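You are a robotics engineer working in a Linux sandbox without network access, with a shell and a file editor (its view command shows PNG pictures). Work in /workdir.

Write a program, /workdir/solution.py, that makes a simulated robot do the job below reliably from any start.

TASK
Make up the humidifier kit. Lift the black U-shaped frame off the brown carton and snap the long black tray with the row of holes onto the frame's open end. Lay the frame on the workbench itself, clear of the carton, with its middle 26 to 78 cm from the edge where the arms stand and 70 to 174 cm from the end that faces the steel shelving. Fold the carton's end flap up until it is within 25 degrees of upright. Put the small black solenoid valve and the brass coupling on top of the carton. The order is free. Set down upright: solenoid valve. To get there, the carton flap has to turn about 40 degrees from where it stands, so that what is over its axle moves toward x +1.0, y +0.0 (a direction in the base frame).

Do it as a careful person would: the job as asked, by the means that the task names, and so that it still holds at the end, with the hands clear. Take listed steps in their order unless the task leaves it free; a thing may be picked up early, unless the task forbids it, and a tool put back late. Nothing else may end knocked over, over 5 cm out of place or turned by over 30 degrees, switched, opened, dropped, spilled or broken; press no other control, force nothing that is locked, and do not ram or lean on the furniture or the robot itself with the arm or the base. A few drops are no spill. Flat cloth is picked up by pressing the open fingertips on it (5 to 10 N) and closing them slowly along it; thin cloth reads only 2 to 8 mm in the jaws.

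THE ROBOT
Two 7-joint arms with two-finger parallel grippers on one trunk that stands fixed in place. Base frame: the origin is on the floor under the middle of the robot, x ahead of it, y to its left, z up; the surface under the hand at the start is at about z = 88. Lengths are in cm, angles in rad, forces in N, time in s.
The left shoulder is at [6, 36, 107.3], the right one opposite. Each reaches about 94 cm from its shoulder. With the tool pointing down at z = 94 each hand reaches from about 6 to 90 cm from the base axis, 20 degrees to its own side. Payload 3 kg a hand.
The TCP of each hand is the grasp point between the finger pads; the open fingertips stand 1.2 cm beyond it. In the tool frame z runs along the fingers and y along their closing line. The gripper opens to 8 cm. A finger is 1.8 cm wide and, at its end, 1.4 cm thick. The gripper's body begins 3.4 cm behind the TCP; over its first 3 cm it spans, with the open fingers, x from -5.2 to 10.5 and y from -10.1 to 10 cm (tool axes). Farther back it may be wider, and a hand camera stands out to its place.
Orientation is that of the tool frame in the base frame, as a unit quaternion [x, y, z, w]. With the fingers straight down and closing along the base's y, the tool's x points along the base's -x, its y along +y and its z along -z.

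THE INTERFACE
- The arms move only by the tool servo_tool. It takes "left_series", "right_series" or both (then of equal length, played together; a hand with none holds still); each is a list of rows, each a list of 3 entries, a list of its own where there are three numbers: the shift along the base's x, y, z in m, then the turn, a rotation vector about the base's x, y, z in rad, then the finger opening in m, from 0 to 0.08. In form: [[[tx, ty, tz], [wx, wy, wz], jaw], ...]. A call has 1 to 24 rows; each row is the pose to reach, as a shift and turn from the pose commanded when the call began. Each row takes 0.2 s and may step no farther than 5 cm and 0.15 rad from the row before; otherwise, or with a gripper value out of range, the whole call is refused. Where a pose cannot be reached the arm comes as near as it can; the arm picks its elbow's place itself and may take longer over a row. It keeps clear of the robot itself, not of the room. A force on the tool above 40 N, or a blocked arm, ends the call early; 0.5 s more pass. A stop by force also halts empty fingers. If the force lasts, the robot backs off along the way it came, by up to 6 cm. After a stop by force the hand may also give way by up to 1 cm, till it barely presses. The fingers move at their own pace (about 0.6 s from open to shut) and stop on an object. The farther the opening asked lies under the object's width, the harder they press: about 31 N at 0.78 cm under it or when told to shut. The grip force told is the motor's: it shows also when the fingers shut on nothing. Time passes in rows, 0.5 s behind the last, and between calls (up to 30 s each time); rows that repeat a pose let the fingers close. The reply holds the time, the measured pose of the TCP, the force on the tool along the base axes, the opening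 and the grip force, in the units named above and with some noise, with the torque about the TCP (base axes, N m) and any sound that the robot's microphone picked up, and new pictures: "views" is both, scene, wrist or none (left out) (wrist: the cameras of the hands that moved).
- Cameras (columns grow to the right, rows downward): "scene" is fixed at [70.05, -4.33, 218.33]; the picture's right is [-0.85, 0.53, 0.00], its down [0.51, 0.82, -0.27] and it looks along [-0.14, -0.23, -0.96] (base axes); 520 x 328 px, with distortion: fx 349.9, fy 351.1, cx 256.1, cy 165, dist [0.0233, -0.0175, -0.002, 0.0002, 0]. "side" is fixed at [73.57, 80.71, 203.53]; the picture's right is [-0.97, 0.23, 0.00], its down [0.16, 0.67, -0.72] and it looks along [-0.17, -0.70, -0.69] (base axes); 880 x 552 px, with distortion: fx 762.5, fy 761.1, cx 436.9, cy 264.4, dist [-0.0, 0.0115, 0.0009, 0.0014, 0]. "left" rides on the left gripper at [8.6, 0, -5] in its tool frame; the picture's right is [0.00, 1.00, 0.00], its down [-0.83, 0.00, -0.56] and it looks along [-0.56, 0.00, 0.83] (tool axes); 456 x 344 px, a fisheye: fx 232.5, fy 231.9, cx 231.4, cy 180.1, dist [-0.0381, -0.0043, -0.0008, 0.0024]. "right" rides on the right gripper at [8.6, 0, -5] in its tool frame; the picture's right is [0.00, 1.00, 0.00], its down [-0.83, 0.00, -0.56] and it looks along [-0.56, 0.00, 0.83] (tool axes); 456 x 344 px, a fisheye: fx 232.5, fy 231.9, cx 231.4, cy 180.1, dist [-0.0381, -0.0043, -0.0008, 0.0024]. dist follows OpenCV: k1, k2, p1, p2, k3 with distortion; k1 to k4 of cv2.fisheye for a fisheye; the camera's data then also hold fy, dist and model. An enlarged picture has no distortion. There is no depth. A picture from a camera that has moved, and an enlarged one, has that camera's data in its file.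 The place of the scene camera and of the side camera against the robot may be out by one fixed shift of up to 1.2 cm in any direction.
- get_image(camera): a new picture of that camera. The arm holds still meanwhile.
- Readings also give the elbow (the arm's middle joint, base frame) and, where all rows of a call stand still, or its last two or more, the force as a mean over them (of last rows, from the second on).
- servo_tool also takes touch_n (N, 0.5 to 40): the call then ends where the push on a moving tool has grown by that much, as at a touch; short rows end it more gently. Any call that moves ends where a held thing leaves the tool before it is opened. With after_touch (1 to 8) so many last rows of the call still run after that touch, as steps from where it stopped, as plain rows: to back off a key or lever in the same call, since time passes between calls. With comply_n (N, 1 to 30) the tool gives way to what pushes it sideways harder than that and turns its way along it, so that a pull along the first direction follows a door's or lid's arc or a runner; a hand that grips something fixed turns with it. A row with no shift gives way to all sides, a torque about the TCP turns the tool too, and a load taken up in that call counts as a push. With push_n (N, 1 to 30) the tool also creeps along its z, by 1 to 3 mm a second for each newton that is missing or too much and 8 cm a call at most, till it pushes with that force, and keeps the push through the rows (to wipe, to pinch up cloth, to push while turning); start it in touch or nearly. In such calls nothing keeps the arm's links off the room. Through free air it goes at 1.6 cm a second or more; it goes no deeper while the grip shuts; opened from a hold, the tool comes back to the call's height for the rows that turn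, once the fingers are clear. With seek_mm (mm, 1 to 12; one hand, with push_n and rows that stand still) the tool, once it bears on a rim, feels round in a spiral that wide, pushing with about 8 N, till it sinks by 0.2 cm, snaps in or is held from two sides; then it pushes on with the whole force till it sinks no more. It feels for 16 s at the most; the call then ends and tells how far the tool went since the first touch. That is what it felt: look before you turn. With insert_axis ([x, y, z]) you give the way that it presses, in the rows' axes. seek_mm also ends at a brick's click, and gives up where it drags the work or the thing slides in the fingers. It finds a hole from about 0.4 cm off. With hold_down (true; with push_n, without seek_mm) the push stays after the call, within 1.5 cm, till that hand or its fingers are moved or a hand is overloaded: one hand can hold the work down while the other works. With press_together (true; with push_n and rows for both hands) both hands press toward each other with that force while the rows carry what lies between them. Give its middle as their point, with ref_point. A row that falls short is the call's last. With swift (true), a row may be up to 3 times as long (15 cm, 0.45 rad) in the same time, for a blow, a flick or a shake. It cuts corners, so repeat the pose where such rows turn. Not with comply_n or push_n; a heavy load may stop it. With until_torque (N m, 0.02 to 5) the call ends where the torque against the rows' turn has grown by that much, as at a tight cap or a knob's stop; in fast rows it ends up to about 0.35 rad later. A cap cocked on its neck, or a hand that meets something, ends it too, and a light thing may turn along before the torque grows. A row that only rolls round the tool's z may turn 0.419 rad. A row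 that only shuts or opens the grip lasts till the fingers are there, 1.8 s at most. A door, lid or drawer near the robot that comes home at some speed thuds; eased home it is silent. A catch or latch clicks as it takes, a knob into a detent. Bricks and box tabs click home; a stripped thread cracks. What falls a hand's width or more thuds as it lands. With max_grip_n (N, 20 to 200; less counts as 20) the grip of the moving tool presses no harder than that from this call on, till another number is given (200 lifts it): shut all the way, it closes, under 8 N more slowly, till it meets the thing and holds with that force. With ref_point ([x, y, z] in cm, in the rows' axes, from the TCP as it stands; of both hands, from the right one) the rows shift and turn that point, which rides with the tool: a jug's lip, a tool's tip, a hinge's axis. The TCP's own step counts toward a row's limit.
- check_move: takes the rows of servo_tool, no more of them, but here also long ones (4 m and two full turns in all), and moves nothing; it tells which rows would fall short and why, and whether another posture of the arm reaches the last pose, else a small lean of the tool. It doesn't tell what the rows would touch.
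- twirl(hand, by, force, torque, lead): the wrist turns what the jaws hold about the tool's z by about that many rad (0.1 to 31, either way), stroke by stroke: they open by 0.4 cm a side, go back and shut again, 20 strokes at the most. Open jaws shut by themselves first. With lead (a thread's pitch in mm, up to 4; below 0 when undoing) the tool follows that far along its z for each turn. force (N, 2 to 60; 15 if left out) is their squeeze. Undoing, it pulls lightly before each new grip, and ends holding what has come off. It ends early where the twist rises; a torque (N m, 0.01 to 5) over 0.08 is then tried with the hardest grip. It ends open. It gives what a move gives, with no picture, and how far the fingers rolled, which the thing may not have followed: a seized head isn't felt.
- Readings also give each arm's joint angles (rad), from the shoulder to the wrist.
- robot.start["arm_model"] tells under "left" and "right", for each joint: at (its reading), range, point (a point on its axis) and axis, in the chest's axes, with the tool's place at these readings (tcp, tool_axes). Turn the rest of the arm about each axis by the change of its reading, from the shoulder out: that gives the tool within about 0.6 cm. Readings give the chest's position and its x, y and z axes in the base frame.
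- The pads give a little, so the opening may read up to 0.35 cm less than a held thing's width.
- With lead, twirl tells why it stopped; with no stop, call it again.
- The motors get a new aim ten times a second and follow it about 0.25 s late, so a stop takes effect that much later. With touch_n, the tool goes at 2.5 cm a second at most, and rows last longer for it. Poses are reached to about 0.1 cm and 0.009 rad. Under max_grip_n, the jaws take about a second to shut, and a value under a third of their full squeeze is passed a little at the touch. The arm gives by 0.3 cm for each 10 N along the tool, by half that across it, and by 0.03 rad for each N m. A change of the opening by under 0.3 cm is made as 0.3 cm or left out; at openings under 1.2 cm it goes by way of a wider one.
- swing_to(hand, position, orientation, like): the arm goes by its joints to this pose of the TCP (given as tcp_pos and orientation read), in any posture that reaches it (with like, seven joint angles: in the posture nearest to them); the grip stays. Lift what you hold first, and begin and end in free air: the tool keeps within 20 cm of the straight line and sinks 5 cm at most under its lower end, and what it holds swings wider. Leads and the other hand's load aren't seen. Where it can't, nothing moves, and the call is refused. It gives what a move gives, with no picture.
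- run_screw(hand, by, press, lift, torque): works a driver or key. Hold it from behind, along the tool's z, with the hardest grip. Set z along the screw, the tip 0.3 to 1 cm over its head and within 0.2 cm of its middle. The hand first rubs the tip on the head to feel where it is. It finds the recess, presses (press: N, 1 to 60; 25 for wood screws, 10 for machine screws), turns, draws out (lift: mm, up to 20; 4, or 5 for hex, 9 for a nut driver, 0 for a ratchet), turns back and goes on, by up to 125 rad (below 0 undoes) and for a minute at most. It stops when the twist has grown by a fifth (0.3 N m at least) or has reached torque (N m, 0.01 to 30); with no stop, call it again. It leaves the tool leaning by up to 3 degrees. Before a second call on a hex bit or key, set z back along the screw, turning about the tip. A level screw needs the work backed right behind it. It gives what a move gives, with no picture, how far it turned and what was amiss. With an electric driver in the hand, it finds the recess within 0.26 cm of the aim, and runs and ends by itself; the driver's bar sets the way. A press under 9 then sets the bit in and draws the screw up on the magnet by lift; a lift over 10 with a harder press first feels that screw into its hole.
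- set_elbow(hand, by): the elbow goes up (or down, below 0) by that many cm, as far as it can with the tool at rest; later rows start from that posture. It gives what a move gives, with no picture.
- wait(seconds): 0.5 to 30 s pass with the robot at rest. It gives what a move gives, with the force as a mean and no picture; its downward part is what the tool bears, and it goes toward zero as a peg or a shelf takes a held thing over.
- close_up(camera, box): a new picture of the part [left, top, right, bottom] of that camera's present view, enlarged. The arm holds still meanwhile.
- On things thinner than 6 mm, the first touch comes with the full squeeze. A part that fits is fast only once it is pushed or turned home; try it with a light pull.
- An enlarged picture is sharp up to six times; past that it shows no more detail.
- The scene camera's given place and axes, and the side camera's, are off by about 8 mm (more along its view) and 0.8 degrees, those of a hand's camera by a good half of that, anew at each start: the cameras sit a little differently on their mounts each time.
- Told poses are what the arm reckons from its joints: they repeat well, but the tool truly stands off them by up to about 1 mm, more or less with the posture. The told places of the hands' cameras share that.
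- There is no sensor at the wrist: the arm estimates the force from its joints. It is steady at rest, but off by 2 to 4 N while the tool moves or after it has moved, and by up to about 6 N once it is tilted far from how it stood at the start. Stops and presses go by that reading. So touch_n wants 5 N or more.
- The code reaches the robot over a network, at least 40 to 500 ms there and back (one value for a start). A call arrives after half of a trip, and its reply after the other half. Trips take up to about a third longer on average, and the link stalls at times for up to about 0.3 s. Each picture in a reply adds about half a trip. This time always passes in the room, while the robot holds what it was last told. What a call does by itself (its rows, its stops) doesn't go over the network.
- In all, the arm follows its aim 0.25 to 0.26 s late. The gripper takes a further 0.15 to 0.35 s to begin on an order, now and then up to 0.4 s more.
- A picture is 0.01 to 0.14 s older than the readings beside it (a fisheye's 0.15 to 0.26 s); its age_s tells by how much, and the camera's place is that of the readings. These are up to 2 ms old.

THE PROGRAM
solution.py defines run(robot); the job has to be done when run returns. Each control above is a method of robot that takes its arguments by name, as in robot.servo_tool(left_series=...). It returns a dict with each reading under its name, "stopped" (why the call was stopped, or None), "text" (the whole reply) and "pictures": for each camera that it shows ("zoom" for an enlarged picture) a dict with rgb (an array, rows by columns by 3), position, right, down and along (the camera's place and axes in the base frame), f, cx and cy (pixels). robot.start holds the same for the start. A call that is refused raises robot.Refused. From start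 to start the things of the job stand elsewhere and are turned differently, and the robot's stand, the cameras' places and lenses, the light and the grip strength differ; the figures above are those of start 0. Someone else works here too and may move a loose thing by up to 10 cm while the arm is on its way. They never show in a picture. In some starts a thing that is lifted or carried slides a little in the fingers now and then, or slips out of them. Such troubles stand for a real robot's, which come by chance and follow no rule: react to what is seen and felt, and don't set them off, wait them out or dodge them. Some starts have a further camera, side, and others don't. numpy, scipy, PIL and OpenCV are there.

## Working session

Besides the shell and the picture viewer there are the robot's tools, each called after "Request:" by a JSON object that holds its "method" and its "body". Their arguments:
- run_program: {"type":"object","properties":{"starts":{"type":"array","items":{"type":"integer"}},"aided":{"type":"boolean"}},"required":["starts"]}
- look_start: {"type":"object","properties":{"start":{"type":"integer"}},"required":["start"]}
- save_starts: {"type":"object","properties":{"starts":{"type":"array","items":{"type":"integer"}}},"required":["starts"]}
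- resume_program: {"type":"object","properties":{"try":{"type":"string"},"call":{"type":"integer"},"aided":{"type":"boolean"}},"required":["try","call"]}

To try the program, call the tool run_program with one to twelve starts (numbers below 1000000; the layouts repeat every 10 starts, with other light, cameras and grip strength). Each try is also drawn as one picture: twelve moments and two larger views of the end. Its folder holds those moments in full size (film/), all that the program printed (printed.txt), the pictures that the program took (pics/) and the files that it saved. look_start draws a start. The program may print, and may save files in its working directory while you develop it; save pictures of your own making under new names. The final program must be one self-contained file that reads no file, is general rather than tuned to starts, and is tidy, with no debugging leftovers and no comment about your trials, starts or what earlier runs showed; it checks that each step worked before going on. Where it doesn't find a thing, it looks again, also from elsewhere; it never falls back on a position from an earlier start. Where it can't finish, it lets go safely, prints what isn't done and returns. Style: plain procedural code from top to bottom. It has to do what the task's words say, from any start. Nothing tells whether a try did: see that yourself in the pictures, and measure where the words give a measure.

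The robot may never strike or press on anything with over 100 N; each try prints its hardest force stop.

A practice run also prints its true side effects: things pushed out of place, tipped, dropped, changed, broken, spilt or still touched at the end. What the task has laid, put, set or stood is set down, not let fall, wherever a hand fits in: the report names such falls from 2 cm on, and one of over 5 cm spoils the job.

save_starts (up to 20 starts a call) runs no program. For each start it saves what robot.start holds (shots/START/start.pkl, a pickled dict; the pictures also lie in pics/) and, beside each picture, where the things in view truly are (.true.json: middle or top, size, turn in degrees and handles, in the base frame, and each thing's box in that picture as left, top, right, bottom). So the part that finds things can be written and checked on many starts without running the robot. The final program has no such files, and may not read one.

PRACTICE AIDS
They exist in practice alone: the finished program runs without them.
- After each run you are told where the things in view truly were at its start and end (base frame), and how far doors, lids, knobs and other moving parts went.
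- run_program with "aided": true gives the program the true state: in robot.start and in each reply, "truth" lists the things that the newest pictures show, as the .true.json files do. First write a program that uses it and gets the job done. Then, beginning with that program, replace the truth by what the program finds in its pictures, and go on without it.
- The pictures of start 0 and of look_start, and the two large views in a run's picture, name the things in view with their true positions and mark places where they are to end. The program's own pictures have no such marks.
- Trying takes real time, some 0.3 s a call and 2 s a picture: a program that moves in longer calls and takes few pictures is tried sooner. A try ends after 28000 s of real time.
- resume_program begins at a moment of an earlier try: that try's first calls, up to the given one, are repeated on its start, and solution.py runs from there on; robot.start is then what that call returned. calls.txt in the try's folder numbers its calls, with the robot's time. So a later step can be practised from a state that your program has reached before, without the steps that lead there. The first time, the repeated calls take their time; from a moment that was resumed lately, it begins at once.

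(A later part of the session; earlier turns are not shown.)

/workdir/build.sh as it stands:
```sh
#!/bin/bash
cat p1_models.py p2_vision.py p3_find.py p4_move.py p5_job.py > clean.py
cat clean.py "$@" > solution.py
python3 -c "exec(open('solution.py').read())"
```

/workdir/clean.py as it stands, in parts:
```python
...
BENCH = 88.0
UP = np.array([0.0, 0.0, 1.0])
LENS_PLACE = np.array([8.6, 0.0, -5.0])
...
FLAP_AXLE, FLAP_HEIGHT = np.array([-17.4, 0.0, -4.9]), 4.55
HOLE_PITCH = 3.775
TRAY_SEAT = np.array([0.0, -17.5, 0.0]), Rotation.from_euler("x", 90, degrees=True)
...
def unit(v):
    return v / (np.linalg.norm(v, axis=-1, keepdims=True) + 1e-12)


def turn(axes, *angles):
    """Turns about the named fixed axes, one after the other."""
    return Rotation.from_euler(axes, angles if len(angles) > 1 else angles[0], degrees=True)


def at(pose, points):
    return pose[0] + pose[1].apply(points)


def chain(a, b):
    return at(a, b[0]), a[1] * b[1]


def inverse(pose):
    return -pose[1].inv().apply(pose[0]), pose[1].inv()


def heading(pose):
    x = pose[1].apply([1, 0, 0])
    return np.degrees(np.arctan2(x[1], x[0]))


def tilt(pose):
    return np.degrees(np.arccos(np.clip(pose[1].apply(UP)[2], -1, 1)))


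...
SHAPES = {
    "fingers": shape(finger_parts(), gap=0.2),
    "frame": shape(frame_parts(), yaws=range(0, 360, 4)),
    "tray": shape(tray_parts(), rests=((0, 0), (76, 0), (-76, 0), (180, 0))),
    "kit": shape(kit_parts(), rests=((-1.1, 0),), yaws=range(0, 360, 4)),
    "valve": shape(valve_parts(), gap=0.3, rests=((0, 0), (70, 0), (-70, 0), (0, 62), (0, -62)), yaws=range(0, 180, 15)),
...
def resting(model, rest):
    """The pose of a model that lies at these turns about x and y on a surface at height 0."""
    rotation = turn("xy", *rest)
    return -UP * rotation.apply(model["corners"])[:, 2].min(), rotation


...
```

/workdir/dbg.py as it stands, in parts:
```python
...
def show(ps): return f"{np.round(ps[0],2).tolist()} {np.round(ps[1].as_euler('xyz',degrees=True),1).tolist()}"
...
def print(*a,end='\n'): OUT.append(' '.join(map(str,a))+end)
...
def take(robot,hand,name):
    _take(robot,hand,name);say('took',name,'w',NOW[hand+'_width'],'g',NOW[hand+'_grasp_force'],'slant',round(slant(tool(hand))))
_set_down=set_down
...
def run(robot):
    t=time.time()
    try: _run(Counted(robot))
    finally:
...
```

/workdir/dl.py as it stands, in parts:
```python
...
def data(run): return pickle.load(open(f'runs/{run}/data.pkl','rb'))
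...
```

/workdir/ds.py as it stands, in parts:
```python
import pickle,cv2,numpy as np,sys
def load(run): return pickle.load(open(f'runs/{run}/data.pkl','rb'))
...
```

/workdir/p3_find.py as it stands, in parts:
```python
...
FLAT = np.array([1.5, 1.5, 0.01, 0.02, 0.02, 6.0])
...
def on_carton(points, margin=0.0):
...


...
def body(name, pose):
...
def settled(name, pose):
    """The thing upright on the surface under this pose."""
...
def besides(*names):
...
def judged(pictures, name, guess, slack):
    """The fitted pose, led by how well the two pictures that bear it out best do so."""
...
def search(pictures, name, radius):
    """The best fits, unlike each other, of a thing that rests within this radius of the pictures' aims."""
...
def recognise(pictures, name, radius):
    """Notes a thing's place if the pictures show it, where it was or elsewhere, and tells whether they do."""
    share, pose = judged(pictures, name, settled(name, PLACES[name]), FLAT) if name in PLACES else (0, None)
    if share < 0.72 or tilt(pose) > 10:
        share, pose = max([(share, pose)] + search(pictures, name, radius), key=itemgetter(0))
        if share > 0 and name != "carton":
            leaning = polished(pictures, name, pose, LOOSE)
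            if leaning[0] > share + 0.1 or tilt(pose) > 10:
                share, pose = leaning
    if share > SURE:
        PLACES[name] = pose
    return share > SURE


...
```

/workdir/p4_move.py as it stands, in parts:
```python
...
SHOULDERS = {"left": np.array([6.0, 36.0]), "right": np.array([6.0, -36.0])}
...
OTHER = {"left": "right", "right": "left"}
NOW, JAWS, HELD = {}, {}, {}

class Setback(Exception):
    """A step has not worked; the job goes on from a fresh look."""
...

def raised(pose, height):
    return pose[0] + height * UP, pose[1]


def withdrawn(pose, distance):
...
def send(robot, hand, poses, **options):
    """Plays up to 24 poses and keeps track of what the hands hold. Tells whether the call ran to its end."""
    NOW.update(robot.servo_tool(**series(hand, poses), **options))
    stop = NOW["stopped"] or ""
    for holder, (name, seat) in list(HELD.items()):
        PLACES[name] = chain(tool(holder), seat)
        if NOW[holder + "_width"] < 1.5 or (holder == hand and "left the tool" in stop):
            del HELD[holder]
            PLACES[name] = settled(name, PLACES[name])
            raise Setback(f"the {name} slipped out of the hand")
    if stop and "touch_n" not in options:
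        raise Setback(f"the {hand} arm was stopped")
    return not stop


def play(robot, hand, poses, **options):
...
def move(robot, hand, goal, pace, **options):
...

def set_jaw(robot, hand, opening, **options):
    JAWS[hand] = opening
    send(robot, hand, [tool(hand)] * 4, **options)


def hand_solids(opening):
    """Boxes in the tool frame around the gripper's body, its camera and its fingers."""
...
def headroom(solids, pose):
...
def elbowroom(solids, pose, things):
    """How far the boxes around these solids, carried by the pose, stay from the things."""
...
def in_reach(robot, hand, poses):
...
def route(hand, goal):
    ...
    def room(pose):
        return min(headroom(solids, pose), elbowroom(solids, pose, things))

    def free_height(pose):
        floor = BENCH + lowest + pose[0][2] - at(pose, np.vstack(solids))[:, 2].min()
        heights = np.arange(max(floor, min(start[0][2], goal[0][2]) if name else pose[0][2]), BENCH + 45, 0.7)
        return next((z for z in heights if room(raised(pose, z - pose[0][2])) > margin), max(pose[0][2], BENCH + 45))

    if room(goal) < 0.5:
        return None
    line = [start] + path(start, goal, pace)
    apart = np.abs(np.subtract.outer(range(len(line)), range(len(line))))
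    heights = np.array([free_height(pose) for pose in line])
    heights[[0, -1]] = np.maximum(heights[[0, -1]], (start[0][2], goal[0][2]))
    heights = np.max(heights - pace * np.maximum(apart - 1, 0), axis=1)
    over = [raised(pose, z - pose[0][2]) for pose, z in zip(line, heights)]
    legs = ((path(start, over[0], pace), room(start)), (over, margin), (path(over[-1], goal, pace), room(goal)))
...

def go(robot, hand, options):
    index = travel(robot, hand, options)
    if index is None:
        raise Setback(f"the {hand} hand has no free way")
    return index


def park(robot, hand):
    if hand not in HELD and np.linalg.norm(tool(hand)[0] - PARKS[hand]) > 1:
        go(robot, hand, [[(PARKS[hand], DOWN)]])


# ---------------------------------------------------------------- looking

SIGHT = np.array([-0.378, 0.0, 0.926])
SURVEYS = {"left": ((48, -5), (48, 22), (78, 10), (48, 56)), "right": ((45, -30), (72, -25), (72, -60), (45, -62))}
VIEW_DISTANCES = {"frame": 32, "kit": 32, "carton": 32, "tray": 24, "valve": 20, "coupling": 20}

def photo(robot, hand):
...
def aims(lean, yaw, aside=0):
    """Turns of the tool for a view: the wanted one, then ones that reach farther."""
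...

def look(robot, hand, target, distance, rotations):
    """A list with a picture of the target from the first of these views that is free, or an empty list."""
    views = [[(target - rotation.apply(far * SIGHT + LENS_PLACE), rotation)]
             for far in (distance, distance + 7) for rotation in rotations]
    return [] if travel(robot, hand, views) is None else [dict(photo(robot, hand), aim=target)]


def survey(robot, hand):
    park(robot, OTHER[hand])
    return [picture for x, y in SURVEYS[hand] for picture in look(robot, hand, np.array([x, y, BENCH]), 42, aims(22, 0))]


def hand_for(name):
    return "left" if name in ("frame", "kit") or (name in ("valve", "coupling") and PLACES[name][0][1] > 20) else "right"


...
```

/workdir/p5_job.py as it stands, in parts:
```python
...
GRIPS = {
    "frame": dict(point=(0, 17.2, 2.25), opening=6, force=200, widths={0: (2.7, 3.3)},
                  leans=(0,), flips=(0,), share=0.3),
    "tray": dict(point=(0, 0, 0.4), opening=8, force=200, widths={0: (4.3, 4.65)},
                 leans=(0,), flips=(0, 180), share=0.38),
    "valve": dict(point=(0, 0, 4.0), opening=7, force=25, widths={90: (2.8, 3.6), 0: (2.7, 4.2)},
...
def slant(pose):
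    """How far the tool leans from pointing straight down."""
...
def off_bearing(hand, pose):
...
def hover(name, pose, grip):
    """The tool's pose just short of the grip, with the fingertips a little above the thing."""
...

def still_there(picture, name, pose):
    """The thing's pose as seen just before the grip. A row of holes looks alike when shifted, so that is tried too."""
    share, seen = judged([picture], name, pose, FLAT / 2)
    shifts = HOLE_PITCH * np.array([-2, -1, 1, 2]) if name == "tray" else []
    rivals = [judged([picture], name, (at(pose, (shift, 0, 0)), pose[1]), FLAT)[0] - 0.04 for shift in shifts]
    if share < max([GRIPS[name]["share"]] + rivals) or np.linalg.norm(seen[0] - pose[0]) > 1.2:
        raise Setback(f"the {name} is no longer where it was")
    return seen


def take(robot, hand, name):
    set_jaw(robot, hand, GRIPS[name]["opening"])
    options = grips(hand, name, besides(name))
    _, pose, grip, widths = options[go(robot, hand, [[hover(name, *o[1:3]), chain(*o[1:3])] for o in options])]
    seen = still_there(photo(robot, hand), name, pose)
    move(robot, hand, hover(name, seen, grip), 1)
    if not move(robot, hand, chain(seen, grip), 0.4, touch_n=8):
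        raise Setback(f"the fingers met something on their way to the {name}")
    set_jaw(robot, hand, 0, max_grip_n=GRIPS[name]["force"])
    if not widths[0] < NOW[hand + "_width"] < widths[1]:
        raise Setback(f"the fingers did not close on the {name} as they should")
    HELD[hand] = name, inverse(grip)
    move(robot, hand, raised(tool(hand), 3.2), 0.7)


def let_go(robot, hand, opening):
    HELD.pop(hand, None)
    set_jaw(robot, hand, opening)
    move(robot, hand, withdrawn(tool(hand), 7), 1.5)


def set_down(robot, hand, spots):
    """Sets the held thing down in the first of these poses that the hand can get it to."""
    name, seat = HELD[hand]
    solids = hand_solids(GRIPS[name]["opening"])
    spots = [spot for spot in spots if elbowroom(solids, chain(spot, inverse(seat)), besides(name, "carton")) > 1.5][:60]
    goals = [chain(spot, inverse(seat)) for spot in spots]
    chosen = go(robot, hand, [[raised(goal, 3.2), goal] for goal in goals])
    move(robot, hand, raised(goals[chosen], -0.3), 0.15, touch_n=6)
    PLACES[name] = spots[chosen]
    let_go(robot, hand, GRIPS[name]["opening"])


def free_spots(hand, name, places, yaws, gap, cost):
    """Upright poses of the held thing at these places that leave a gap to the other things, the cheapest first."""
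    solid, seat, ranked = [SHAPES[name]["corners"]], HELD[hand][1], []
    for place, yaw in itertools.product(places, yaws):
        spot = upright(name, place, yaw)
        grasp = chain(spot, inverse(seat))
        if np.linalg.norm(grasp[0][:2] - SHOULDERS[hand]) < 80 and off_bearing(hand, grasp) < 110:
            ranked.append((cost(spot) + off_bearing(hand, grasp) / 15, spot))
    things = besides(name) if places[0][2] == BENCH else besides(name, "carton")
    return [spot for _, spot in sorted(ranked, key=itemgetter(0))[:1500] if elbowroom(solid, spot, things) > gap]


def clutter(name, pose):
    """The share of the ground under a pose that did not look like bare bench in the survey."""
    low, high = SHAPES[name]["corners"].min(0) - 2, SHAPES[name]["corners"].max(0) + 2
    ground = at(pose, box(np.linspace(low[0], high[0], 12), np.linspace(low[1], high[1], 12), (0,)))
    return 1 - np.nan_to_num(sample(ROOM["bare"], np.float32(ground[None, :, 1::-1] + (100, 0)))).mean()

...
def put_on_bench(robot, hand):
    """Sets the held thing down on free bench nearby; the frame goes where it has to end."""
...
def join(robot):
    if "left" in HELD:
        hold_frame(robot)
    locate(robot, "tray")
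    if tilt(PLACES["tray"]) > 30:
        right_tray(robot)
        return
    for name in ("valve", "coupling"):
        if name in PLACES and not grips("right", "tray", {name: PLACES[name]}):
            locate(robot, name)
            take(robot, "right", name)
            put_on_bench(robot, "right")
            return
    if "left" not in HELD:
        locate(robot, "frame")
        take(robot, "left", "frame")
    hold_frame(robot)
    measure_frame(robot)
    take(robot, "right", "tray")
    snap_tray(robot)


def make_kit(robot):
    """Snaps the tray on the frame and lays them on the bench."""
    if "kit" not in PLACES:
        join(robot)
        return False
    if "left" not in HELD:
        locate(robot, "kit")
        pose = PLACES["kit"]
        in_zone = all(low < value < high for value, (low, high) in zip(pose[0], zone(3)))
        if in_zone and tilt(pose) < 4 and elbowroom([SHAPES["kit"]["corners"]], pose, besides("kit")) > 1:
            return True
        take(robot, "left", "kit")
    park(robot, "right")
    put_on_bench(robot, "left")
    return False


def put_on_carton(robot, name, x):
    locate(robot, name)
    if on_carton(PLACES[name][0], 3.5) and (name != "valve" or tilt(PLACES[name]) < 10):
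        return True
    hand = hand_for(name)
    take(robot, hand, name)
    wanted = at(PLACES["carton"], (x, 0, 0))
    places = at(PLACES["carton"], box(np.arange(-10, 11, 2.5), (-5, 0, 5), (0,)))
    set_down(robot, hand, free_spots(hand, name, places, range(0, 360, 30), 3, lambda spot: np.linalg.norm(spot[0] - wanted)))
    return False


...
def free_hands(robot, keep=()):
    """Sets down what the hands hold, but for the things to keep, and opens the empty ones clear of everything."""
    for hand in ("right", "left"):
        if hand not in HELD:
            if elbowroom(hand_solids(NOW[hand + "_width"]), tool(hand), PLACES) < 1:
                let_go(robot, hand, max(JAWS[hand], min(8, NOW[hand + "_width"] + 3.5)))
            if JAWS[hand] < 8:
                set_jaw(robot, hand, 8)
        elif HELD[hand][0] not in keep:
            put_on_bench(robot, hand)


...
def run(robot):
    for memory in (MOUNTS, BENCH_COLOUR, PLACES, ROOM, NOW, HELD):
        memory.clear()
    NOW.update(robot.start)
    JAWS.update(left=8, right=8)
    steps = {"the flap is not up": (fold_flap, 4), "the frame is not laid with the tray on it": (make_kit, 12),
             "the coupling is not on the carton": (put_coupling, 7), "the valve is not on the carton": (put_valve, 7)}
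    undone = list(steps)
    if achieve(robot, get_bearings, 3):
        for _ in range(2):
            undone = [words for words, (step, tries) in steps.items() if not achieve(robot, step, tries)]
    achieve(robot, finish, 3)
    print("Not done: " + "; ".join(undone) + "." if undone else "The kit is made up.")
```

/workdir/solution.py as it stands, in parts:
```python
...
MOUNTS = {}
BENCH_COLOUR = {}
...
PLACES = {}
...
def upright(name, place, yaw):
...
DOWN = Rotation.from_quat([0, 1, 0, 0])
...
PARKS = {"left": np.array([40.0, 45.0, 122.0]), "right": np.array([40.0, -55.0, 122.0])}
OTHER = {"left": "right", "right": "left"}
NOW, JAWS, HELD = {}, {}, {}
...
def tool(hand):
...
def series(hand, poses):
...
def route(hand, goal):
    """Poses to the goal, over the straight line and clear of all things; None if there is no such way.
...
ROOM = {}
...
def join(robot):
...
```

```bash
cd /workdir && cat > mkprobe.py <<'EOF'
"""usage: mkprobe.py RUN PIC probe.py  -> solution.py with the state of that picture and run() = probe(robot)"""
import sys,pickle,base64,zlib,subprocess,numpy as np
subprocess.run(['./build.sh','dbg.py'])
D=pickle.load(open(f'runs/{sys.argv[1]}/data.pkl','rb'));d=D['log'][int(sys.argv[2])]
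room=dict(D['room']);room['bare']=np.round(room['bare'],1).astype(np.float32)
pl=lambda p:(p[0].tolist(),p[1].as_quat().tolist())
st=dict(mounts={h:{k:v.tolist() for k,v in m.items()} for h,m in d['mounts'].items()},colour={h:c.tolist() for h,c in d['colour'].items()},
  places={n:pl(p) for n,p in d['places'].items()},held={h:(n,pl(p)) for h,(n,p) in d['held'].items()},room={k:np.asarray(v).tolist() for k,v in room.items()})
blob=base64.b64encode(zlib.compress(pickle.dumps(st)))
s=open('solution.py').read()+f'''
import base64,zlib
def restore(robot):
    st=pickle.loads(zlib.decompress(base64.b64decode({blob!r})))
    up=lambda p:(np.array(p[0]),Rotation.from_quat(p[1]))
    MOUNTS.update({{h:{{k:np.array(v) for k,v in m.items()}} for h,m in st['mounts'].items()}})
    BENCH_COLOUR.update({{h:np.float32(c) for h,c in st['colour'].items()}})
    PLACES.update({{n:up(p) for n,p in st['places'].items()}});HELD.update({{h:(n,up(p)) for h,(n,p) in st['held'].items()}})
    ROOM.update(st['room']);ROOM['bare']=np.float32(ROOM['bare'])
    NOW.update(robot.start);JAWS.update({{h:0 if h in HELD else round(NOW[h+'_width']) for h in OTHER}})
def _run(robot):
    restore(robot);probe(robot)
def tell(*a): __import__('sys').stdout.write(' '.join(map(str,a))+'\\n')
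'''+open(sys.argv[3]).read()
open('solution.py','w').write(s)
EOF
cat > e11.py <<'EOF'
def probe(robot):
    HELD.clear();PLACES['kit']=upright('kit',(84.1,4,88),0);PLACES.pop('frame');PLACES.pop('tray',None)
    tell(show(tool('left')),NOW['left_joint angles'],NOW['left_elbow'],robot.start['text'][-300:])
    poses=route('left',(PARKS['left'],DOWN))
    tell([np.round(p[0]).tolist() for p in poses[:6]])
    tell(robot.check_move(**series('left',poses[:20]))['text'][:700])
    p,r=tool('left')
    tell(robot.check_move(**series('left',[(p+(-2*i,0,2*i),r) for i in range(1,8)]))['text'][:500])
EOF
python3 mkprobe.py 020_start30 27 e11.py
```

```text
(no output)
```

Request:
{"method": "resume_program", "body": {"try": "020_start30", "call": 159}}

```text
start 30: the program ran to its end; ended at 317 s after 2 calls; force stops 0; side effects: none; picture: runs/021_start30/film.png
truly, at the start (base frame, cm): new pad frame middle [53.0, -4.8, 95.8], turned 180.0 degrees; grey workbench top [82.0, -35.0, 88.0], turned -90.0 degrees; carton flap middle [31.1, -2.0, 89.7], turned to 45.0 degrees (shut 0.0, open 170.0); brass coupling middle [67.0, -82.8, 89.4], turned 117.0 degrees; water panel carton middle [50.1, -2.0, 90.5], turned 0.0 degrees; solenoid valve middle [78.6, -31.0, 90.9], turned 80.0 degrees; clean distribution tray middle [55.0, -35.0, 90.5], turned 0.0 degrees; tuck tongue middle [30.1, -2.0, 91.9], turned to -0.0 degrees (shut 0.0, open 95.0); new water panel middle [50.3, -2.0, 90.3], turned 90.0 degrees
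truly, at the end (base frame, cm): new pad frame middle [84.1, 4.0, 91.2], turned 180.0 degrees; grey workbench top [82.0, -35.0, 88.0], turned -90.0 degrees; carton flap middle [32.2, -2.0, 90.3], turned to 18.5 degrees (shut 0.0, open 170.0); brass coupling middle [67.0, -82.8, 89.4], turned 117.0 degrees; water panel carton middle [50.4, -2.0, 90.5], turned 0.0 degrees; solenoid valve middle [78.6, -31.0, 90.9], turned 80.0 degrees; sponge middle [87.0, 50.0, 89.6]; ink pad lid middle [72.8, 48.5, 88.2], turned to 180.0 degrees (shut 0.0, open 180.0); measuring jug middle [105.0, 47.5, 95.2], turned 5.0 degrees; ink pad middle [65.4, 48.5, 88.6], turned -90.0 degrees; clean distribution tray middle [84.0, -13.5, 91.5], turned 0.0 degrees; marker pen middle [77.0, 61.0, 88.9], turned -78.0 degrees; new water panel middle [50.6, -2.0, 90.3], turned 90.0 degrees; rubber stamp middle [69.0, 60.0, 91.9], turned -86.0 degrees
truly, parts that move: carton flap turns from 0 (shut) to 170 (open) degrees: 45 at the start, 18.5 to 45 on the way, 18.5 at the end; tuck tongue turns from 0 (shut) to 95 (open) degrees: -0 at the start, -0 to 0.3 on the way, 0.3 at the end; spray bottle trigger turns from 0 (shut) to 20 (open) degrees: -0 at the start, -0 to -0 on the way, -0 at the end; ink pad lid turns from 0 (shut) to 180 (open) degrees: 180 at the start, 180 to 180 on the way, 180 at the end; power switch turns from 0 (shut) to 70 (open) degrees: 0 at the start, 0 to 0 on the way, 0 at the end; humidity dial turns from 0 (shut) to 270 (open) degrees: 0 at the start, 0 to 0 on the way, 0 at the end
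[84.11, 21.36, 100.08] [-179.2, -0.1, 179.7] [0.265, 1.14, -0.309, 0.463, 0.295, 1.557, 0.122] [37.5, 29.99, 113.29] width: 7.99
right_grasp_force: 0.1
right_joint angles: [-0.744, -0.541, 0.178, 2.211, 0.093, 1.47, -0.593]
right_elbow: [0.1, -28.59, 138.6]
left joints allow a turn about the tool's z of: [0.0, 0.0]
chest position: [-0.03, 0.0, 107.29]
chest axes: [[1.0, 0.0, 0.0], [0.0, 1.0, 0.0], [0.0, 0.0, 1.0]]
[[84.0, 21.0, 101.0], [84.0, 21.0, 101.0], [82.0, 23.0, 103.0], [79.0, 24.0, 104.0], [76.0, 26.0, 105.0], [74.0, 27.0, 107.0]]
left hand would fall short: row 1, 2 (row 1: the arm is stretched; short by 0.7 cm and 0.0 rad; another posture of the arm reaches the last pose)
every row is in reach
```

```bash
cd /workdir && sed -n 60,82p runs/020_start35/calls.txt | tr '\n' ';'; cat > e11.py <<'EOF'
def probe(robot):
    tell(show(tool('right')),NOW['right_joint angles'],NOW['right_elbow'])
    carton=PLACES['carton'];target=at(carton, (-14.8, 0, 0))
    for r in aims(10,heading(carton))[:2]:
        poses=route('right',(target - r.apply(30 * SIGHT + LENS_PLACE), r))
        tell(show(poses[-1]),len(poses),robot.check_move(**series('right',poses[:24]))['text'][:400])
    poses=route('right',(PARKS['right'],DOWN))
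    tell(robot.check_move(**series('right',poses[:24]))['text'][:400])
    tell([j['range'] for j in robot.start.get('arm_model',{}).get('right',{}).get('joints',[])])
EOF
python3 mkprobe.py 020_start35 16 e11.py; python3 -c "
import pickle;s=pickle.load(open('shots/0/start.pkl','rb'));m=s['arm_model']['right'];print(m.keys() if isinstance(m,dict) else type(m));print([j['range'] for j in m['joints']])"
```

```text
60 134.6 s check_move;61 138.0 s servo_tool;62 139.2 s servo_tool;63 139.7 s check_move;64 144.4 s servo_tool;65 145.6 s servo_tool;66 146.1 s check_move;67 150.3 s servo_tool;68 151.6 s servo_tool;69 152.1 s check_move;70 152.4 s check_move;71 152.7 s check_move;72 153.0 s check_move;73 153.3 s check_move;74 153.6 s check_move;75 153.8 s check_move;76 154.2 s check_move;77 156.7 s servo_tool;78 157.0 s check_move;79 159.6 s servo_tool;80 159.9 s check_move;81 160.2 s check_move;82 163.4 s servo_tool;dict_keys(['at', 'range', 'point', 'axis', 'slides', 'tcp', 'tool_axes'])Traceback (most recent call last):
  File "<string>", line 2, in <module>
    import pickle;s=pickle.load(open('shots/0/start.pkl','rb'));m=s['arm_model']['right'];print(m.keys() if isinstance(m,dict) else type(m));print([j['range'] for j in m['joints']])
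                                                                                                                                                                        ~^^^^^^^^^^
KeyError: 'joints'
```

Request:
{"method": "resume_program", "body": {"try": "020_start35", "call": 68}}

```text
start 35: the program ran to its end; ended at 153 s after 3 calls; force stops 0; side effects: none; picture: runs/022_start35/film.png
truly, at the start (base frame, cm): new pad frame middle [48.0, 5.2, 95.8], turned 180.0 degrees; grey workbench top [77.0, -25.0, 88.0], turned -90.0 degrees; carton flap middle [26.1, 8.0, 89.7], turned to 45.0 degrees (shut 0.0, open 170.0); brass coupling middle [41.2, -72.7, 89.4], turned -113.0 degrees; water panel carton middle [45.1, 8.0, 90.5], turned 0.0 degrees; solenoid valve middle [51.7, -34.1, 90.9], turned 6.0 degrees; clean distribution tray middle [50.0, -25.0, 90.5], turned 0.0 degrees; tuck tongue middle [25.1, 8.0, 91.9], turned to -0.0 degrees (shut 0.0, open 95.0)
truly, at the end (base frame, cm): new pad frame middle [48.4, 5.2, 95.8], turned -180.0 degrees; grey workbench top [77.0, -25.0, 88.0], turned -90.0 degrees; carton flap middle [27.4, 8.0, 90.3], turned to 18.5 degrees (shut 0.0, open 170.0); brass coupling middle [41.2, -72.7, 89.4], turned -113.0 degrees; water panel carton middle [45.5, 8.0, 90.5], turned 0.0 degrees; solenoid valve middle [51.7, -34.1, 90.9], turned 6.0 degrees; tuck tongue middle [27.5, 8.0, 92.7], turned to 0.4 degrees (shut 0.0, open 95.0); ink pad middle [60.4, 58.5, 88.6], turned -90.0 degrees
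truly, parts that move: carton flap turns from 0 (shut) to 170 (open) degrees: 45 at the start, 18.4 to 45 on the way, 18.5 at the end; tuck tongue turns from 0 (shut) to 95 (open) degrees: -0 at the start, -0 to 0.4 on the way, 0.4 at the end; power switch turns from 0 (shut) to 70 (open) degrees: 0 at the start, 0 to 0 on the way, 0 at the end; ink pad lid turns from 0 (shut) to 180 (open) degrees: 180 at the start, 180 to 180 on the way, 180 at the end; parcel scale tare button slides from 0 (shut) to 2 (open) mm: -0 at the start, -0 to -0 on the way, -0 at the end; humidity dial turns from 0 (shut) to 270 (open) degrees: 0 at the start, 0 to 0 on the way, 0 at the end; blower switch turns from 0 (shut) to 70 (open) degrees: 0 at the start, 0 to 0 on the way, 0 at the end; water valve lever turns from 0 (shut) to 90 (open) degrees: 0 at the start, 0 to 0 on the way, 0 at the end
[48.97, 12.43, 117.09] [-180.0, -21.8, -131.4] [0.808, 0.887, 0.141, 0.405, -0.106, 2.234, 0.021] [25.59, -13.79, 121.0]
[31.54, 8.06, 115.91] [-180.0, -10.0, -180.0] 11 right hand would fall short: row 3, 4, 5, 6, 7, 8, 9, 10, 11 (row 3: joint 4 at its end (1 is at the shoulder); short by 0.8 cm and 0.035 rad; another posture of the arm reaches the last pose)
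[26.75, 8.05, 115.67] [-180.0, 2.0, -180.0] 11 right hand would fall short: row 3, 4, 5, 6, 7, 8, 9, 10, 11 (row 3: joint 4 at its end (1 is at the shoulder); short by 1.5 cm and 0.052 rad; another posture of the arm reaches the last pose)
right hand would fall short: row 1 (row 1: the arm is stretched; short by 0.4 cm and 0.0 rad; another posture of the arm reaches the last pose)
[]
```

```bash
cd /workdir && cat > t20.py <<'EOF'
from dl import *
rng=np.random.default_rng(1)
def grips2(hand,name,things,tights,skews,lifts,least):
    spec=GRIPS[name];n=0
    for (way,widths),side,lean,tight,skew,lift in itertools.product(spec['widths'].items(),(0,180),spec['leans'],tights,skews,lifts):
        solids=hand_solids(widths[1]+1.1 if tight else spec['opening'])
        pose=PLACES[name]
        grip=withdrawn((np.array(spec['point'],float),turn('yz',lean,way+side+skew)*DOWN),lift)
        grasp,standing=chain(pose,grip),chain(upright(name,(0,0,0),0),grip)
        if off_bearing(hand,grasp)<125 and slant(grasp)<60 and min(headroom(solids,grasp),at(standing,np.vstack(solids))[:,2].min())>0.2 and min(elbowroom(solids,p,things) for p in (grasp,raised(grasp,2),withdrawn(grasp,2),withdrawn(grasp,4)))>least: return True
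    return False
PLACES['carton']=upright('carton',(45.5,-2,88),0);PLACES['kit']=upright('kit',(79.5,0,88),0)
for name,rests in (('coupling',[(0,0)]),('valve',[(0,0)]),('valve',SHAPES['valve']['rests'][1:])):
  for wall in ('carton','kit'):
    res=[]
    while len(res)<40:
        r=rests[rng.integers(len(rests))]
        pl=(rng.uniform(35,63),rng.uniform(-25,-16),88) if wall=='carton' else (rng.uniform(62,76),rng.uniform(-30,-18),88)
        ps=chain((np.array(pl,float),turn('z',rng.uniform(0,360))),resting(SHAPES[name],r))
        b=body(name,ps);g=min(-15.2-b[:,1].max() if b[:,0].min()<62.8 else 9,-19.9-b[:,1].max() if b[:,0].max()>65.9 else 9)
        if not 0.1<g<6: continue
        PLACES[name]=ps;th=besides(name)
        res.append([g]+[grips2('right',name,th,*o) for o in (((0,),(0,),(0,),.8),((1,),(0,),(0,0.4),.25),((1,),(0,-20,20),(0,0.4),.25))])
    res=np.array(res);PLACES.pop(name)
    print(name,len(rests),wall,[np.round(res[(res[:,0]>a)&(res[:,0]<a+2),1:].mean(0),2).tolist() for a in (0,2,4)])
EOF
time python3 t20.py
```

```text
coupling 1 carton [[0.0, 0.75, 0.83], [0.17, 0.92, 1.0], [0.19, 1.0, 1.0]]
coupling 1 kit [[0.0, 0.43, 0.86], [0.0, 0.76, 1.0], [0.33, 1.0, 1.0]]
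valve 1 carton [[0.38, 0.92, 1.0], [0.93, 1.0, 1.0], [1.0, 1.0, 1.0]]
valve 1 kit [[0.73, 0.82, 1.0], [0.94, 1.0, 1.0], [1.0, 1.0, 1.0]]
valve 4 carton [[0.29, 0.43, 0.43], [0.12, 0.38, 0.38], [0.55, 0.82, 1.0]]
valve 4 kit [[0.31, 0.38, 0.46], [0.25, 0.31, 0.44], [0.27, 0.45, 0.45]]
real	0m11.092s
user	0m11.171s
sys	0m0.062s
```

```bash
cd /workdir && python3 -c "
import pickle;s=pickle.load(open('shots/0/start.pkl','rb'));m=s['arm_model']['right'];print(m['range'])" && python3 - <<'EOF'
import re
def sub(f,a,b,n=1):
    s=open(f).read(); assert s.count(a)>=1,(f,a); open(f,'w').write(s.replace(a,b,n))
def func(f,name,new):
    s=open(f).read(); m=re.search(r'^def '+name+r'\(.*?(?=\n\n\n|\n\Z)',s,flags=re.S|re.M); assert m,name
    open(f,'w').write(s[:m.start()]+new.strip('\n')+s[m.end():])
s=open('p5_job.py').read()
s=re.sub(r'GRIPS = \{.*?ROOM = \{\}\n','''# Per thing: the TCP's place in it, the usual opening, the widths to expect by closing direction, the turns that leave it
# looking the same, and the share of its outline that has to show from close above.
GRIPS = {
    "frame": dict(point=(0, 17.2, 2.25), opening=6, widths={0: (2.7, 3.3)}, flips=(0,), share=0.25),
    "tray": dict(point=(0, 0, 0.4), opening=8, widths={0: (4.3, 4.65)}, flips=(0, 180), share=0.38),
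    "valve": dict(point=(0, 0, 4.0), opening=7, widths={90: (2.8, 3.6), 0: (2.7, 4.2)}, flips=(0,), share=0.4),
    "coupling": dict(point=(0, 0, 0.3), opening=8, widths={90: (4.8, 5.5), 0: (2.0, 3.3)}, flips=(0,), share=0.45),
}
GRIPS["kit"] = GRIPS["frame"]
ROOM, MISSED = {}, {}
''',s,flags=re.S)
open('p5_job.py','w').write(s)
func('p5_job.py','grips','''
def stands(name, grip):
    """Whether the hand stays off the surface when it sets the thing down upright in this grip."""
    return at(chain(upright(name, (0, 0, 0), 0), grip), np.vstack(hand_solids(GRIPS[name]["opening"])))[:, 2].min() > 0.2


def grips(hand, name, things):
    """Grips that keep clear of these things, the handiest first; small things have more of them, for tight places.

    Each is (the thing's pose, the tool's pose in the thing's frame, the opening, the range of widths to expect).
    """
    spec, ranked = GRIPS[name], []
    sides, leans, cramped = (0,), (0,), [(False, 0, 0)]
    if name in SMALL:
        sides, leans = (0, 180), range(-100, 101, 10)
        cramped += itertools.product([True], (0, -20, 20), (0, 0.4))
    for (rank, (way, widths)), flip, side, lean, (tight, skew, higher) in itertools.product(
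            enumerate(spec["widths"].items()), spec["flips"], sides, leans, cramped):
        pose = chain(PLACES[name], (np.zeros(3), turn("z", flip)))
        grip = withdrawn((np.array(spec["point"], float), turn("yz", lean, way + side + skew) * DOWN), higher)
        grasp = chain(pose, grip)
        if slant(grasp) < 60:
            cost = (slant(grasp) / 30) ** 2 + (lean / 30) ** 2 + (off_bearing(hand, grasp) / 90) ** 2
            cost += rank + 3 * tight + abs(skew) / 5 + higher + 30 * (not stands(name, grip))
            ranked.append((cost, (pose, grip, widths[1] + 1.1 if tight else spec["opening"], widths), 0.25 if tight else 0.8))
    for _, option, gap in sorted(ranked, key=itemgetter(0)):
        grasp, solids = chain(*option[:2]), hand_solids(option[2])
        on_the_way = grasp, raised(grasp, 2), withdrawn(grasp, 2), withdrawn(grasp, 4)
        if headroom(solids, grasp) > 0.2 and all(elbowroom(solids, pose, things) > gap for pose in on_the_way):
            yield option
''')
func('p5_job.py','still_there','''
def still_there(picture, name, pose):
    """The thing's pose as seen just before the grip. A row of holes looks alike when shifted, so that is tried too.

    A thing that was missed here before, and has since been found here again, is taken to be there.
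    """
    share, seen = judged([picture], name, pose, FLAT / 2)
    shifts = HOLE_PITCH * np.array([-2, -1, 1, 2]) if name == "tray" else []
    rivals = [judged([picture], name, (at(pose, (shift, 0, 0)), pose[1]), FLAT)[0] - 0.04 for shift in shifts]
    if share > max([GRIPS[name]["share"]] + rivals) and np.linalg.norm(seen[0] - pose[0]) < 1.2:
        return seen
    if np.linalg.norm(MISSED.pop(name, np.inf) - pose[0]) < 1:
        return pose
    MISSED[name] = pose[0]
    raise Setback(f"the {name} is no longer where it was")
''')
func('p5_job.py','take','''
def take(robot, hand, name):
    options = list(itertools.islice(grips(hand, name, besides(name)), 60))
    set_jaw(robot, hand, 0 if name in SMALL else GRIPS[name]["opening"])
    pose, grip, opening, widths = options[go(robot, hand, [[hover(name, *o[:2]), chain(*o[:2])] for o in options])]
    set_jaw(robot, hand, opening)
    seen = still_there(photo(robot, hand), name, pose)
    move(robot, hand, hover(name, seen, grip), 1)
    if not move(robot, hand, chain(seen, grip), 0.4, touch_n=8):
        raise Setback(f"the fingers met something on their way to the {name}")
    set_jaw(robot, hand, 0, max_grip_n=200)
    if not widths[0] < NOW[hand + "_width"] < widths[1]:
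        raise Setback(f"the fingers did not close on the {name} as they should")
    HELD[hand] = name, inverse(grip)
    move(robot, hand, raised(tool(hand), 3.2), 0.7)
''')
sub('p5_job.py','''    set_jaw(robot, hand, 0 if name in SMALL else GRIPS[name]["opening"])
''','''    set_jaw(robot, hand, min([option[2] for option in options], default=8))
''')
func('p5_job.py','free_spots','''
def free_spots(hand, name, places, yaws, gap, cost):
    """Poses of the held thing at these places that leave a gap to the other things, the cheapest first.

    They are upright where the grip allows it.
    """
    solid, seat, ranked = [SHAPES[name]["corners"]], HELD[hand][1], []
    rest = SHAPES[name]["rests"][0] if stands(name, inverse(seat)) else PLACES[name][1].as_euler("xyz", degrees=True)[:2]
    stance = resting(SHAPES[name], rest)
    for place, yaw in itertools.product(places, yaws):
        spot = chain((place, turn("z", yaw)), stance)
        grasp = chain(spot, inverse(seat))
        if np.linalg.norm(grasp[0][:2] - SHOULDERS[hand]) < 80 and off_bearing(hand, grasp) < 110:
            ranked.append((cost(spot) + off_bearing(hand, grasp) / 15, spot))
    things = besides(name) if places[0][2] == BENCH else besides(name, "carton")
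    return [spot for _, spot in sorted(ranked, key=itemgetter(0))[:1500] if elbowroom(solid, spot, things) > gap]
''')
sub('p5_job.py','''    PLACES[name] = spots[chosen]
''','''    PLACES[name] = spots[chosen]
    DROPPED.discard(name)
''')
sub('p5_job.py','''    for name in ("valve", "coupling"):
        if name in PLACES and not grips("right", "tray", {name: PLACES[name]}):''','''    for name in SMALL:
        if name in PLACES and not any(grips("right", "tray", {name: PLACES[name]})):''')
sub('p5_job.py','''        if in_zone and tilt(pose) < 4 and elbowroom([SHAPES["kit"]["corners"]], pose, besides("kit")) > 1:''','''        clear = elbowroom([SHAPES["kit"]["corners"]], pose, besides("kit", *SMALL)) > 1
        if in_zone and clear and tilt(pose) < 4 and "kit" not in DROPPED:''')
sub('p5_job.py','''    if on_carton(PLACES[name][0], 3.5) and (name != "valve" or tilt(PLACES[name]) < 10):
        return True
    hand = hand_for(name)
    take(robot, hand, name)
''','''    if on_carton(PLACES[name][0], 3.5) and tilt(PLACES[name]) < 10 and name not in DROPPED:
        return True
    hand = hand_for(name)
    take(robot, hand, name)
    if not stands(name, inverse(HELD[hand][1])):
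        put_on_bench(robot, hand)
        return False
''')
sub('p5_job.py','ROOM, NOW, HELD):','ROOM, MISSED, NOW, HELD, DROPPED):')
sub('p4_move.py','NOW, JAWS, HELD = {}, {}, {}','NOW, JAWS, HELD, DROPPED = {}, {}, {}, set()')
sub('p4_move.py','''            del HELD[holder]
''','''            del HELD[holder]
            DROPPED.add(name)
''')
sub('p4_move.py','name in ("valve", "coupling") and','name in SMALL and')
sub('p1_models.py','HOLE_PITCH = 3.775','SMALL = "valve", "coupling"\nHOLE_PITCH = 3.775')
sub('p4_move.py','if room(goal) < 0.5:','if room(goal) < 0.2:')
func('p4_move.py','travel','''
def unstretch(robot, hand):
    """Draws the hand in if the elbow is nearly straight, where few ways lead on."""
    if NOW[hand + "_joint angles"][3] < 0.7:
        place, rotation = tool(hand)
        inward = unit(np.r_[SHOULDERS[hand] - place[:2], 0])
        play(robot, hand, route(hand, (place + 8 * inward + 2 * UP, rotation)) or [])


def travel(robot, hand, options):
    """Each option is a list of poses. Goes to the first pose of the first option that can be done, and tells which."""
    unstretch(robot, hand)
    for index, (goal, *onward) in enumerate(options):
        poses = route(hand, goal)
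        if poses and in_reach(robot, hand, poses + onward):
            play(robot, hand, poses)
            return index
    return None
''')
func('p4_move.py','go','''
def go(robot, hand, options):
    index = travel(robot, hand, options)
    if index is None and options and park(robot, hand):
        index = travel(robot, hand, options)
    if index is None:
        raise Setback(f"the {hand} hand has no free way")
    return index
''')
func('p4_move.py','park','''
def park(robot, hand):
    """Takes an empty hand out of the way, and tells whether it has moved."""
    if hand in HELD or np.linalg.norm(tool(hand)[0] - PARKS[hand]) < 1:
        return False
    if travel(robot, hand, [[(PARKS[hand], DOWN)]]) is None:
        move(robot, hand, raised(tool(hand), max(PARKS[hand][2] - tool(hand)[0][2], 0)), 3)
        NOW.update(robot.swing_to(hand=hand, position=PARKS[hand].tolist(), orientation=DOWN.as_quat().tolist()))
    return True
''')
sub('p3_find.py','''    share, pose = judged(pictures, name, settled(name, PLACES[name]), FLAT) if''','''    if not pictures:
        return False
    share, pose = judged(pictures, name, settled(name, PLACES[name]), FLAT) if''')
sub('p4_move.py','''    park(robot, OTHER[hand])
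    return [picture for x, y''','''    park(robot, OTHER[hand])
    park(robot, hand)
    return [picture for x, y''')
sub('p5_job.py','def set_jaw','def set_jaw') if False else None
sub('dbg.py',"round(slant(tool(hand))))","round(slant(tool(hand))),'seat',show(inverse(HELD[hand][1])),'j4',NOW[hand+'_joint angles'][3])")
EOF
./build.sh dbg.py; grep -n "max_grip_n\|options)" clean.py
```

```text
[[-2.86234, 2.86234], [-1.72788, 1.72788], [-2.86234, 2.86234], [0.10472, 3.03687], [-2.86234, 2.86234], [-0.57596, 3.12414], [-3.64774, 2.07694]]
587:def send(robot, hand, poses, **options):
589:    NOW.update(robot.servo_tool(**series(hand, poses), **options))
603:def play(robot, hand, poses, **options):
604:    return all(send(robot, hand, poses[i:i + 24], **options) for i in range(0, len(poses), 24))
607:def move(robot, hand, goal, pace, **options):
608:    return play(robot, hand, path(tool(hand), goal, pace), **options)
616:def set_jaw(robot, hand, opening, **options):
618:    send(robot, hand, [tool(hand)] * 4, **options)
688:def travel(robot, hand, options):
691:    for index, (goal, *onward) in enumerate(options):
699:def go(robot, hand, options):
700:    index = travel(robot, hand, options)
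702:        index = travel(robot, hand, options)
863:    set_jaw(robot, hand, 0, max_grip_n=200)
```

```bash
cd /workdir && cat > ed.py <<'EOF'
import re
def sub(f,a,b,n=1):
    s=open(f).read(); assert s.count(a)>=1,(f,a); open(f,'w').write(s.replace(a,b,n))
def func(f,name,new):
    s=open(f).read(); m=re.search(r'^def '+name+r'\(.*?(?=\n\n\n|\n\Z)',s,flags=re.S|re.M); assert m,name
    open(f,'w').write(s[:m.start()]+new.strip('\n')+s[m.end():])
EOF
python3 - <<'EOF'
from ed import *
func('p4_move.py','set_jaw','''
def set_jaw(robot, hand, opening):
    JAWS[hand] = opening
    send(robot, hand, [tool(hand)] * 4)
''')
sub('p5_job.py','set_jaw(robot, hand, 0, max_grip_n=200)','set_jaw(robot, hand, 0)')
sub('p5_job.py','''< widths[1]:
        raise Setback''','''< widths[1]:
        let_go(robot, hand, opening)
        raise Setback''')
sub('p5_job.py','withdrawn(tool(hand), 7), 1.5)','withdrawn(tool(hand), 5), 1.5)')
sub('p5_job.py','''            if elbowroom(hand_solids(NOW[hand + "_width"]), tool(hand), PLACES) < 1:
                let_go(robot, hand, max(JAWS[hand], min(8, NOW[hand + "_width"] + 3.5)))
''','''            if elbowroom(hand_solids(NOW[hand + "_width"]) + hand_solids(8), tool(hand), PLACES) < 1:
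                let_go(robot, hand, JAWS[hand] or min(8, NOW[hand + "_width"] + 2))
''')
sub('p5_job.py','tilt(PLACES[name]) < 10 and name not in DROPPED','tilt(PLACES[name]) < 20 and name not in DROPPED')
sub('p4_move.py','''def raised(pose, height):''','''def outward(hand, pose, distance):
    return pose[0] + distance * unit(np.r_[pose[0][:2] - SHOULDERS[hand], 0]), pose[1]


def raised(pose, height):''')
func('p4_move.py','unstretch','''
def unstretch(robot, hand):
    """Draws the hand in if the elbow is nearly straight, where few ways lead on."""
    if NOW[hand + "_joint angles"][3] < 0.7:
        play(robot, hand, route(hand, raised(outward(hand, tool(hand), -8), 2)) or [])
''')
func('p4_move.py','look','''
def look(robot, hand, target, distance, rotations):
    """A list with a picture of the target from the first of these views that is well in reach, or an empty list."""
    views = [(target - rotation.apply(far * SIGHT + LENS_PLACE), rotation)
             for far in (distance, distance + 7) for rotation in rotations]
    if travel(robot, hand, [[view, outward(hand, view, 2)] for view in views]) is None:
        return []
    return [dict(photo(robot, hand), aim=target)]
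''')
EOF
grep -n "outward" p2_vision.py | head -3; sed -i 's/def outward(hand/def farther(hand/; s/outward(hand, /farther(hand, /' p4_move.py; ./build.sh dbg.py; cat > t21.py <<'EOF'
from dl import *
rng=np.random.default_rng(1)
PLACES['carton']=upright('carton',(45.5,-2,88),0);PLACES['kit']=upright('kit',(79.5,0,88),0)
for name,rests in (('coupling',[(0,0)]),('coupling',[(0,90)]),('valve',[(0,0)]),('valve',SHAPES['valve']['rests'][1:])):
  for wall in ('carton','kit'):
    res=[];t=time.time()
    while len(res)<30:
        r=rests[rng.integers(len(rests))]
        pl=(rng.uniform(35,63),rng.uniform(-25,-16),88) if wall=='carton' else (rng.uniform(62,76),rng.uniform(-30,-18),88)
        ps=chain((np.array(pl,float),turn('z',rng.uniform(0,360))),resting(SHAPES[name],r))
        b=body(name,ps);g=min(-15.2-b[:,1].max() if b[:,0].min()<62.8 else 9,-19.9-b[:,1].max() if b[:,0].max()>65.9 else 9)
        if not 0.1<g<6: continue
        PLACES[name]=ps;th=besides(name)
        o=[o for o in itertools.islice(grips('right',name,th),60) if off_bearing('right',chain(*o[:2]))<125]
        res.append([g,len(o)>0,bool(o) and stands(name,o[0][1])])
    res=np.array(res);PLACES.pop(name)
    print(name,rests[0],wall,[np.round(res[(res[:,0]>a)&(res[:,0]<a+2),1:].mean(0),2).tolist() for a in (0,2,4)],round((time.time()-t)/30,1))
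EOF
python3 t21.py
```

```text
100:    outward = across * np.sign(sides[1] - sides[2])[:, None]
101:    spots, outward, tones, size = spots[seen], outward[seen], tones[seen], size[seen]
104:        reach, tone = cast(SHAPES[name], other, eye, spots + s * size[:, None] * outward)
coupling (0, 0) carton [[0.8, 0.8], [1.0, 1.0], [1.0, 1.0]] 0.1
coupling (0, 0) kit [[0.82, 0.82], [1.0, 1.0], [1.0, 1.0]] 0.1
coupling (0, 90) carton [[0.2, 0.0], [0.86, 0.0], [0.89, 0.0]] 0.0
coupling (0, 90) kit [[0.33, 0.0], [0.36, 0.0], [0.9, 0.0]] 0.1
valve (0, 0) carton [[1.0, 1.0], [1.0, 1.0], [1.0, 1.0]] 0.1
valve (0, 0) kit [[1.0, 1.0], [1.0, 1.0], [1.0, 1.0]] 0.1
valve (70, 0) carton [[0.78, 0.67], [0.94, 0.75], [1.0, 1.0]] 0.1
valve (70, 0) kit [[0.57, 0.57], [1.0, 0.67], [1.0, 0.88]] 0.1
```

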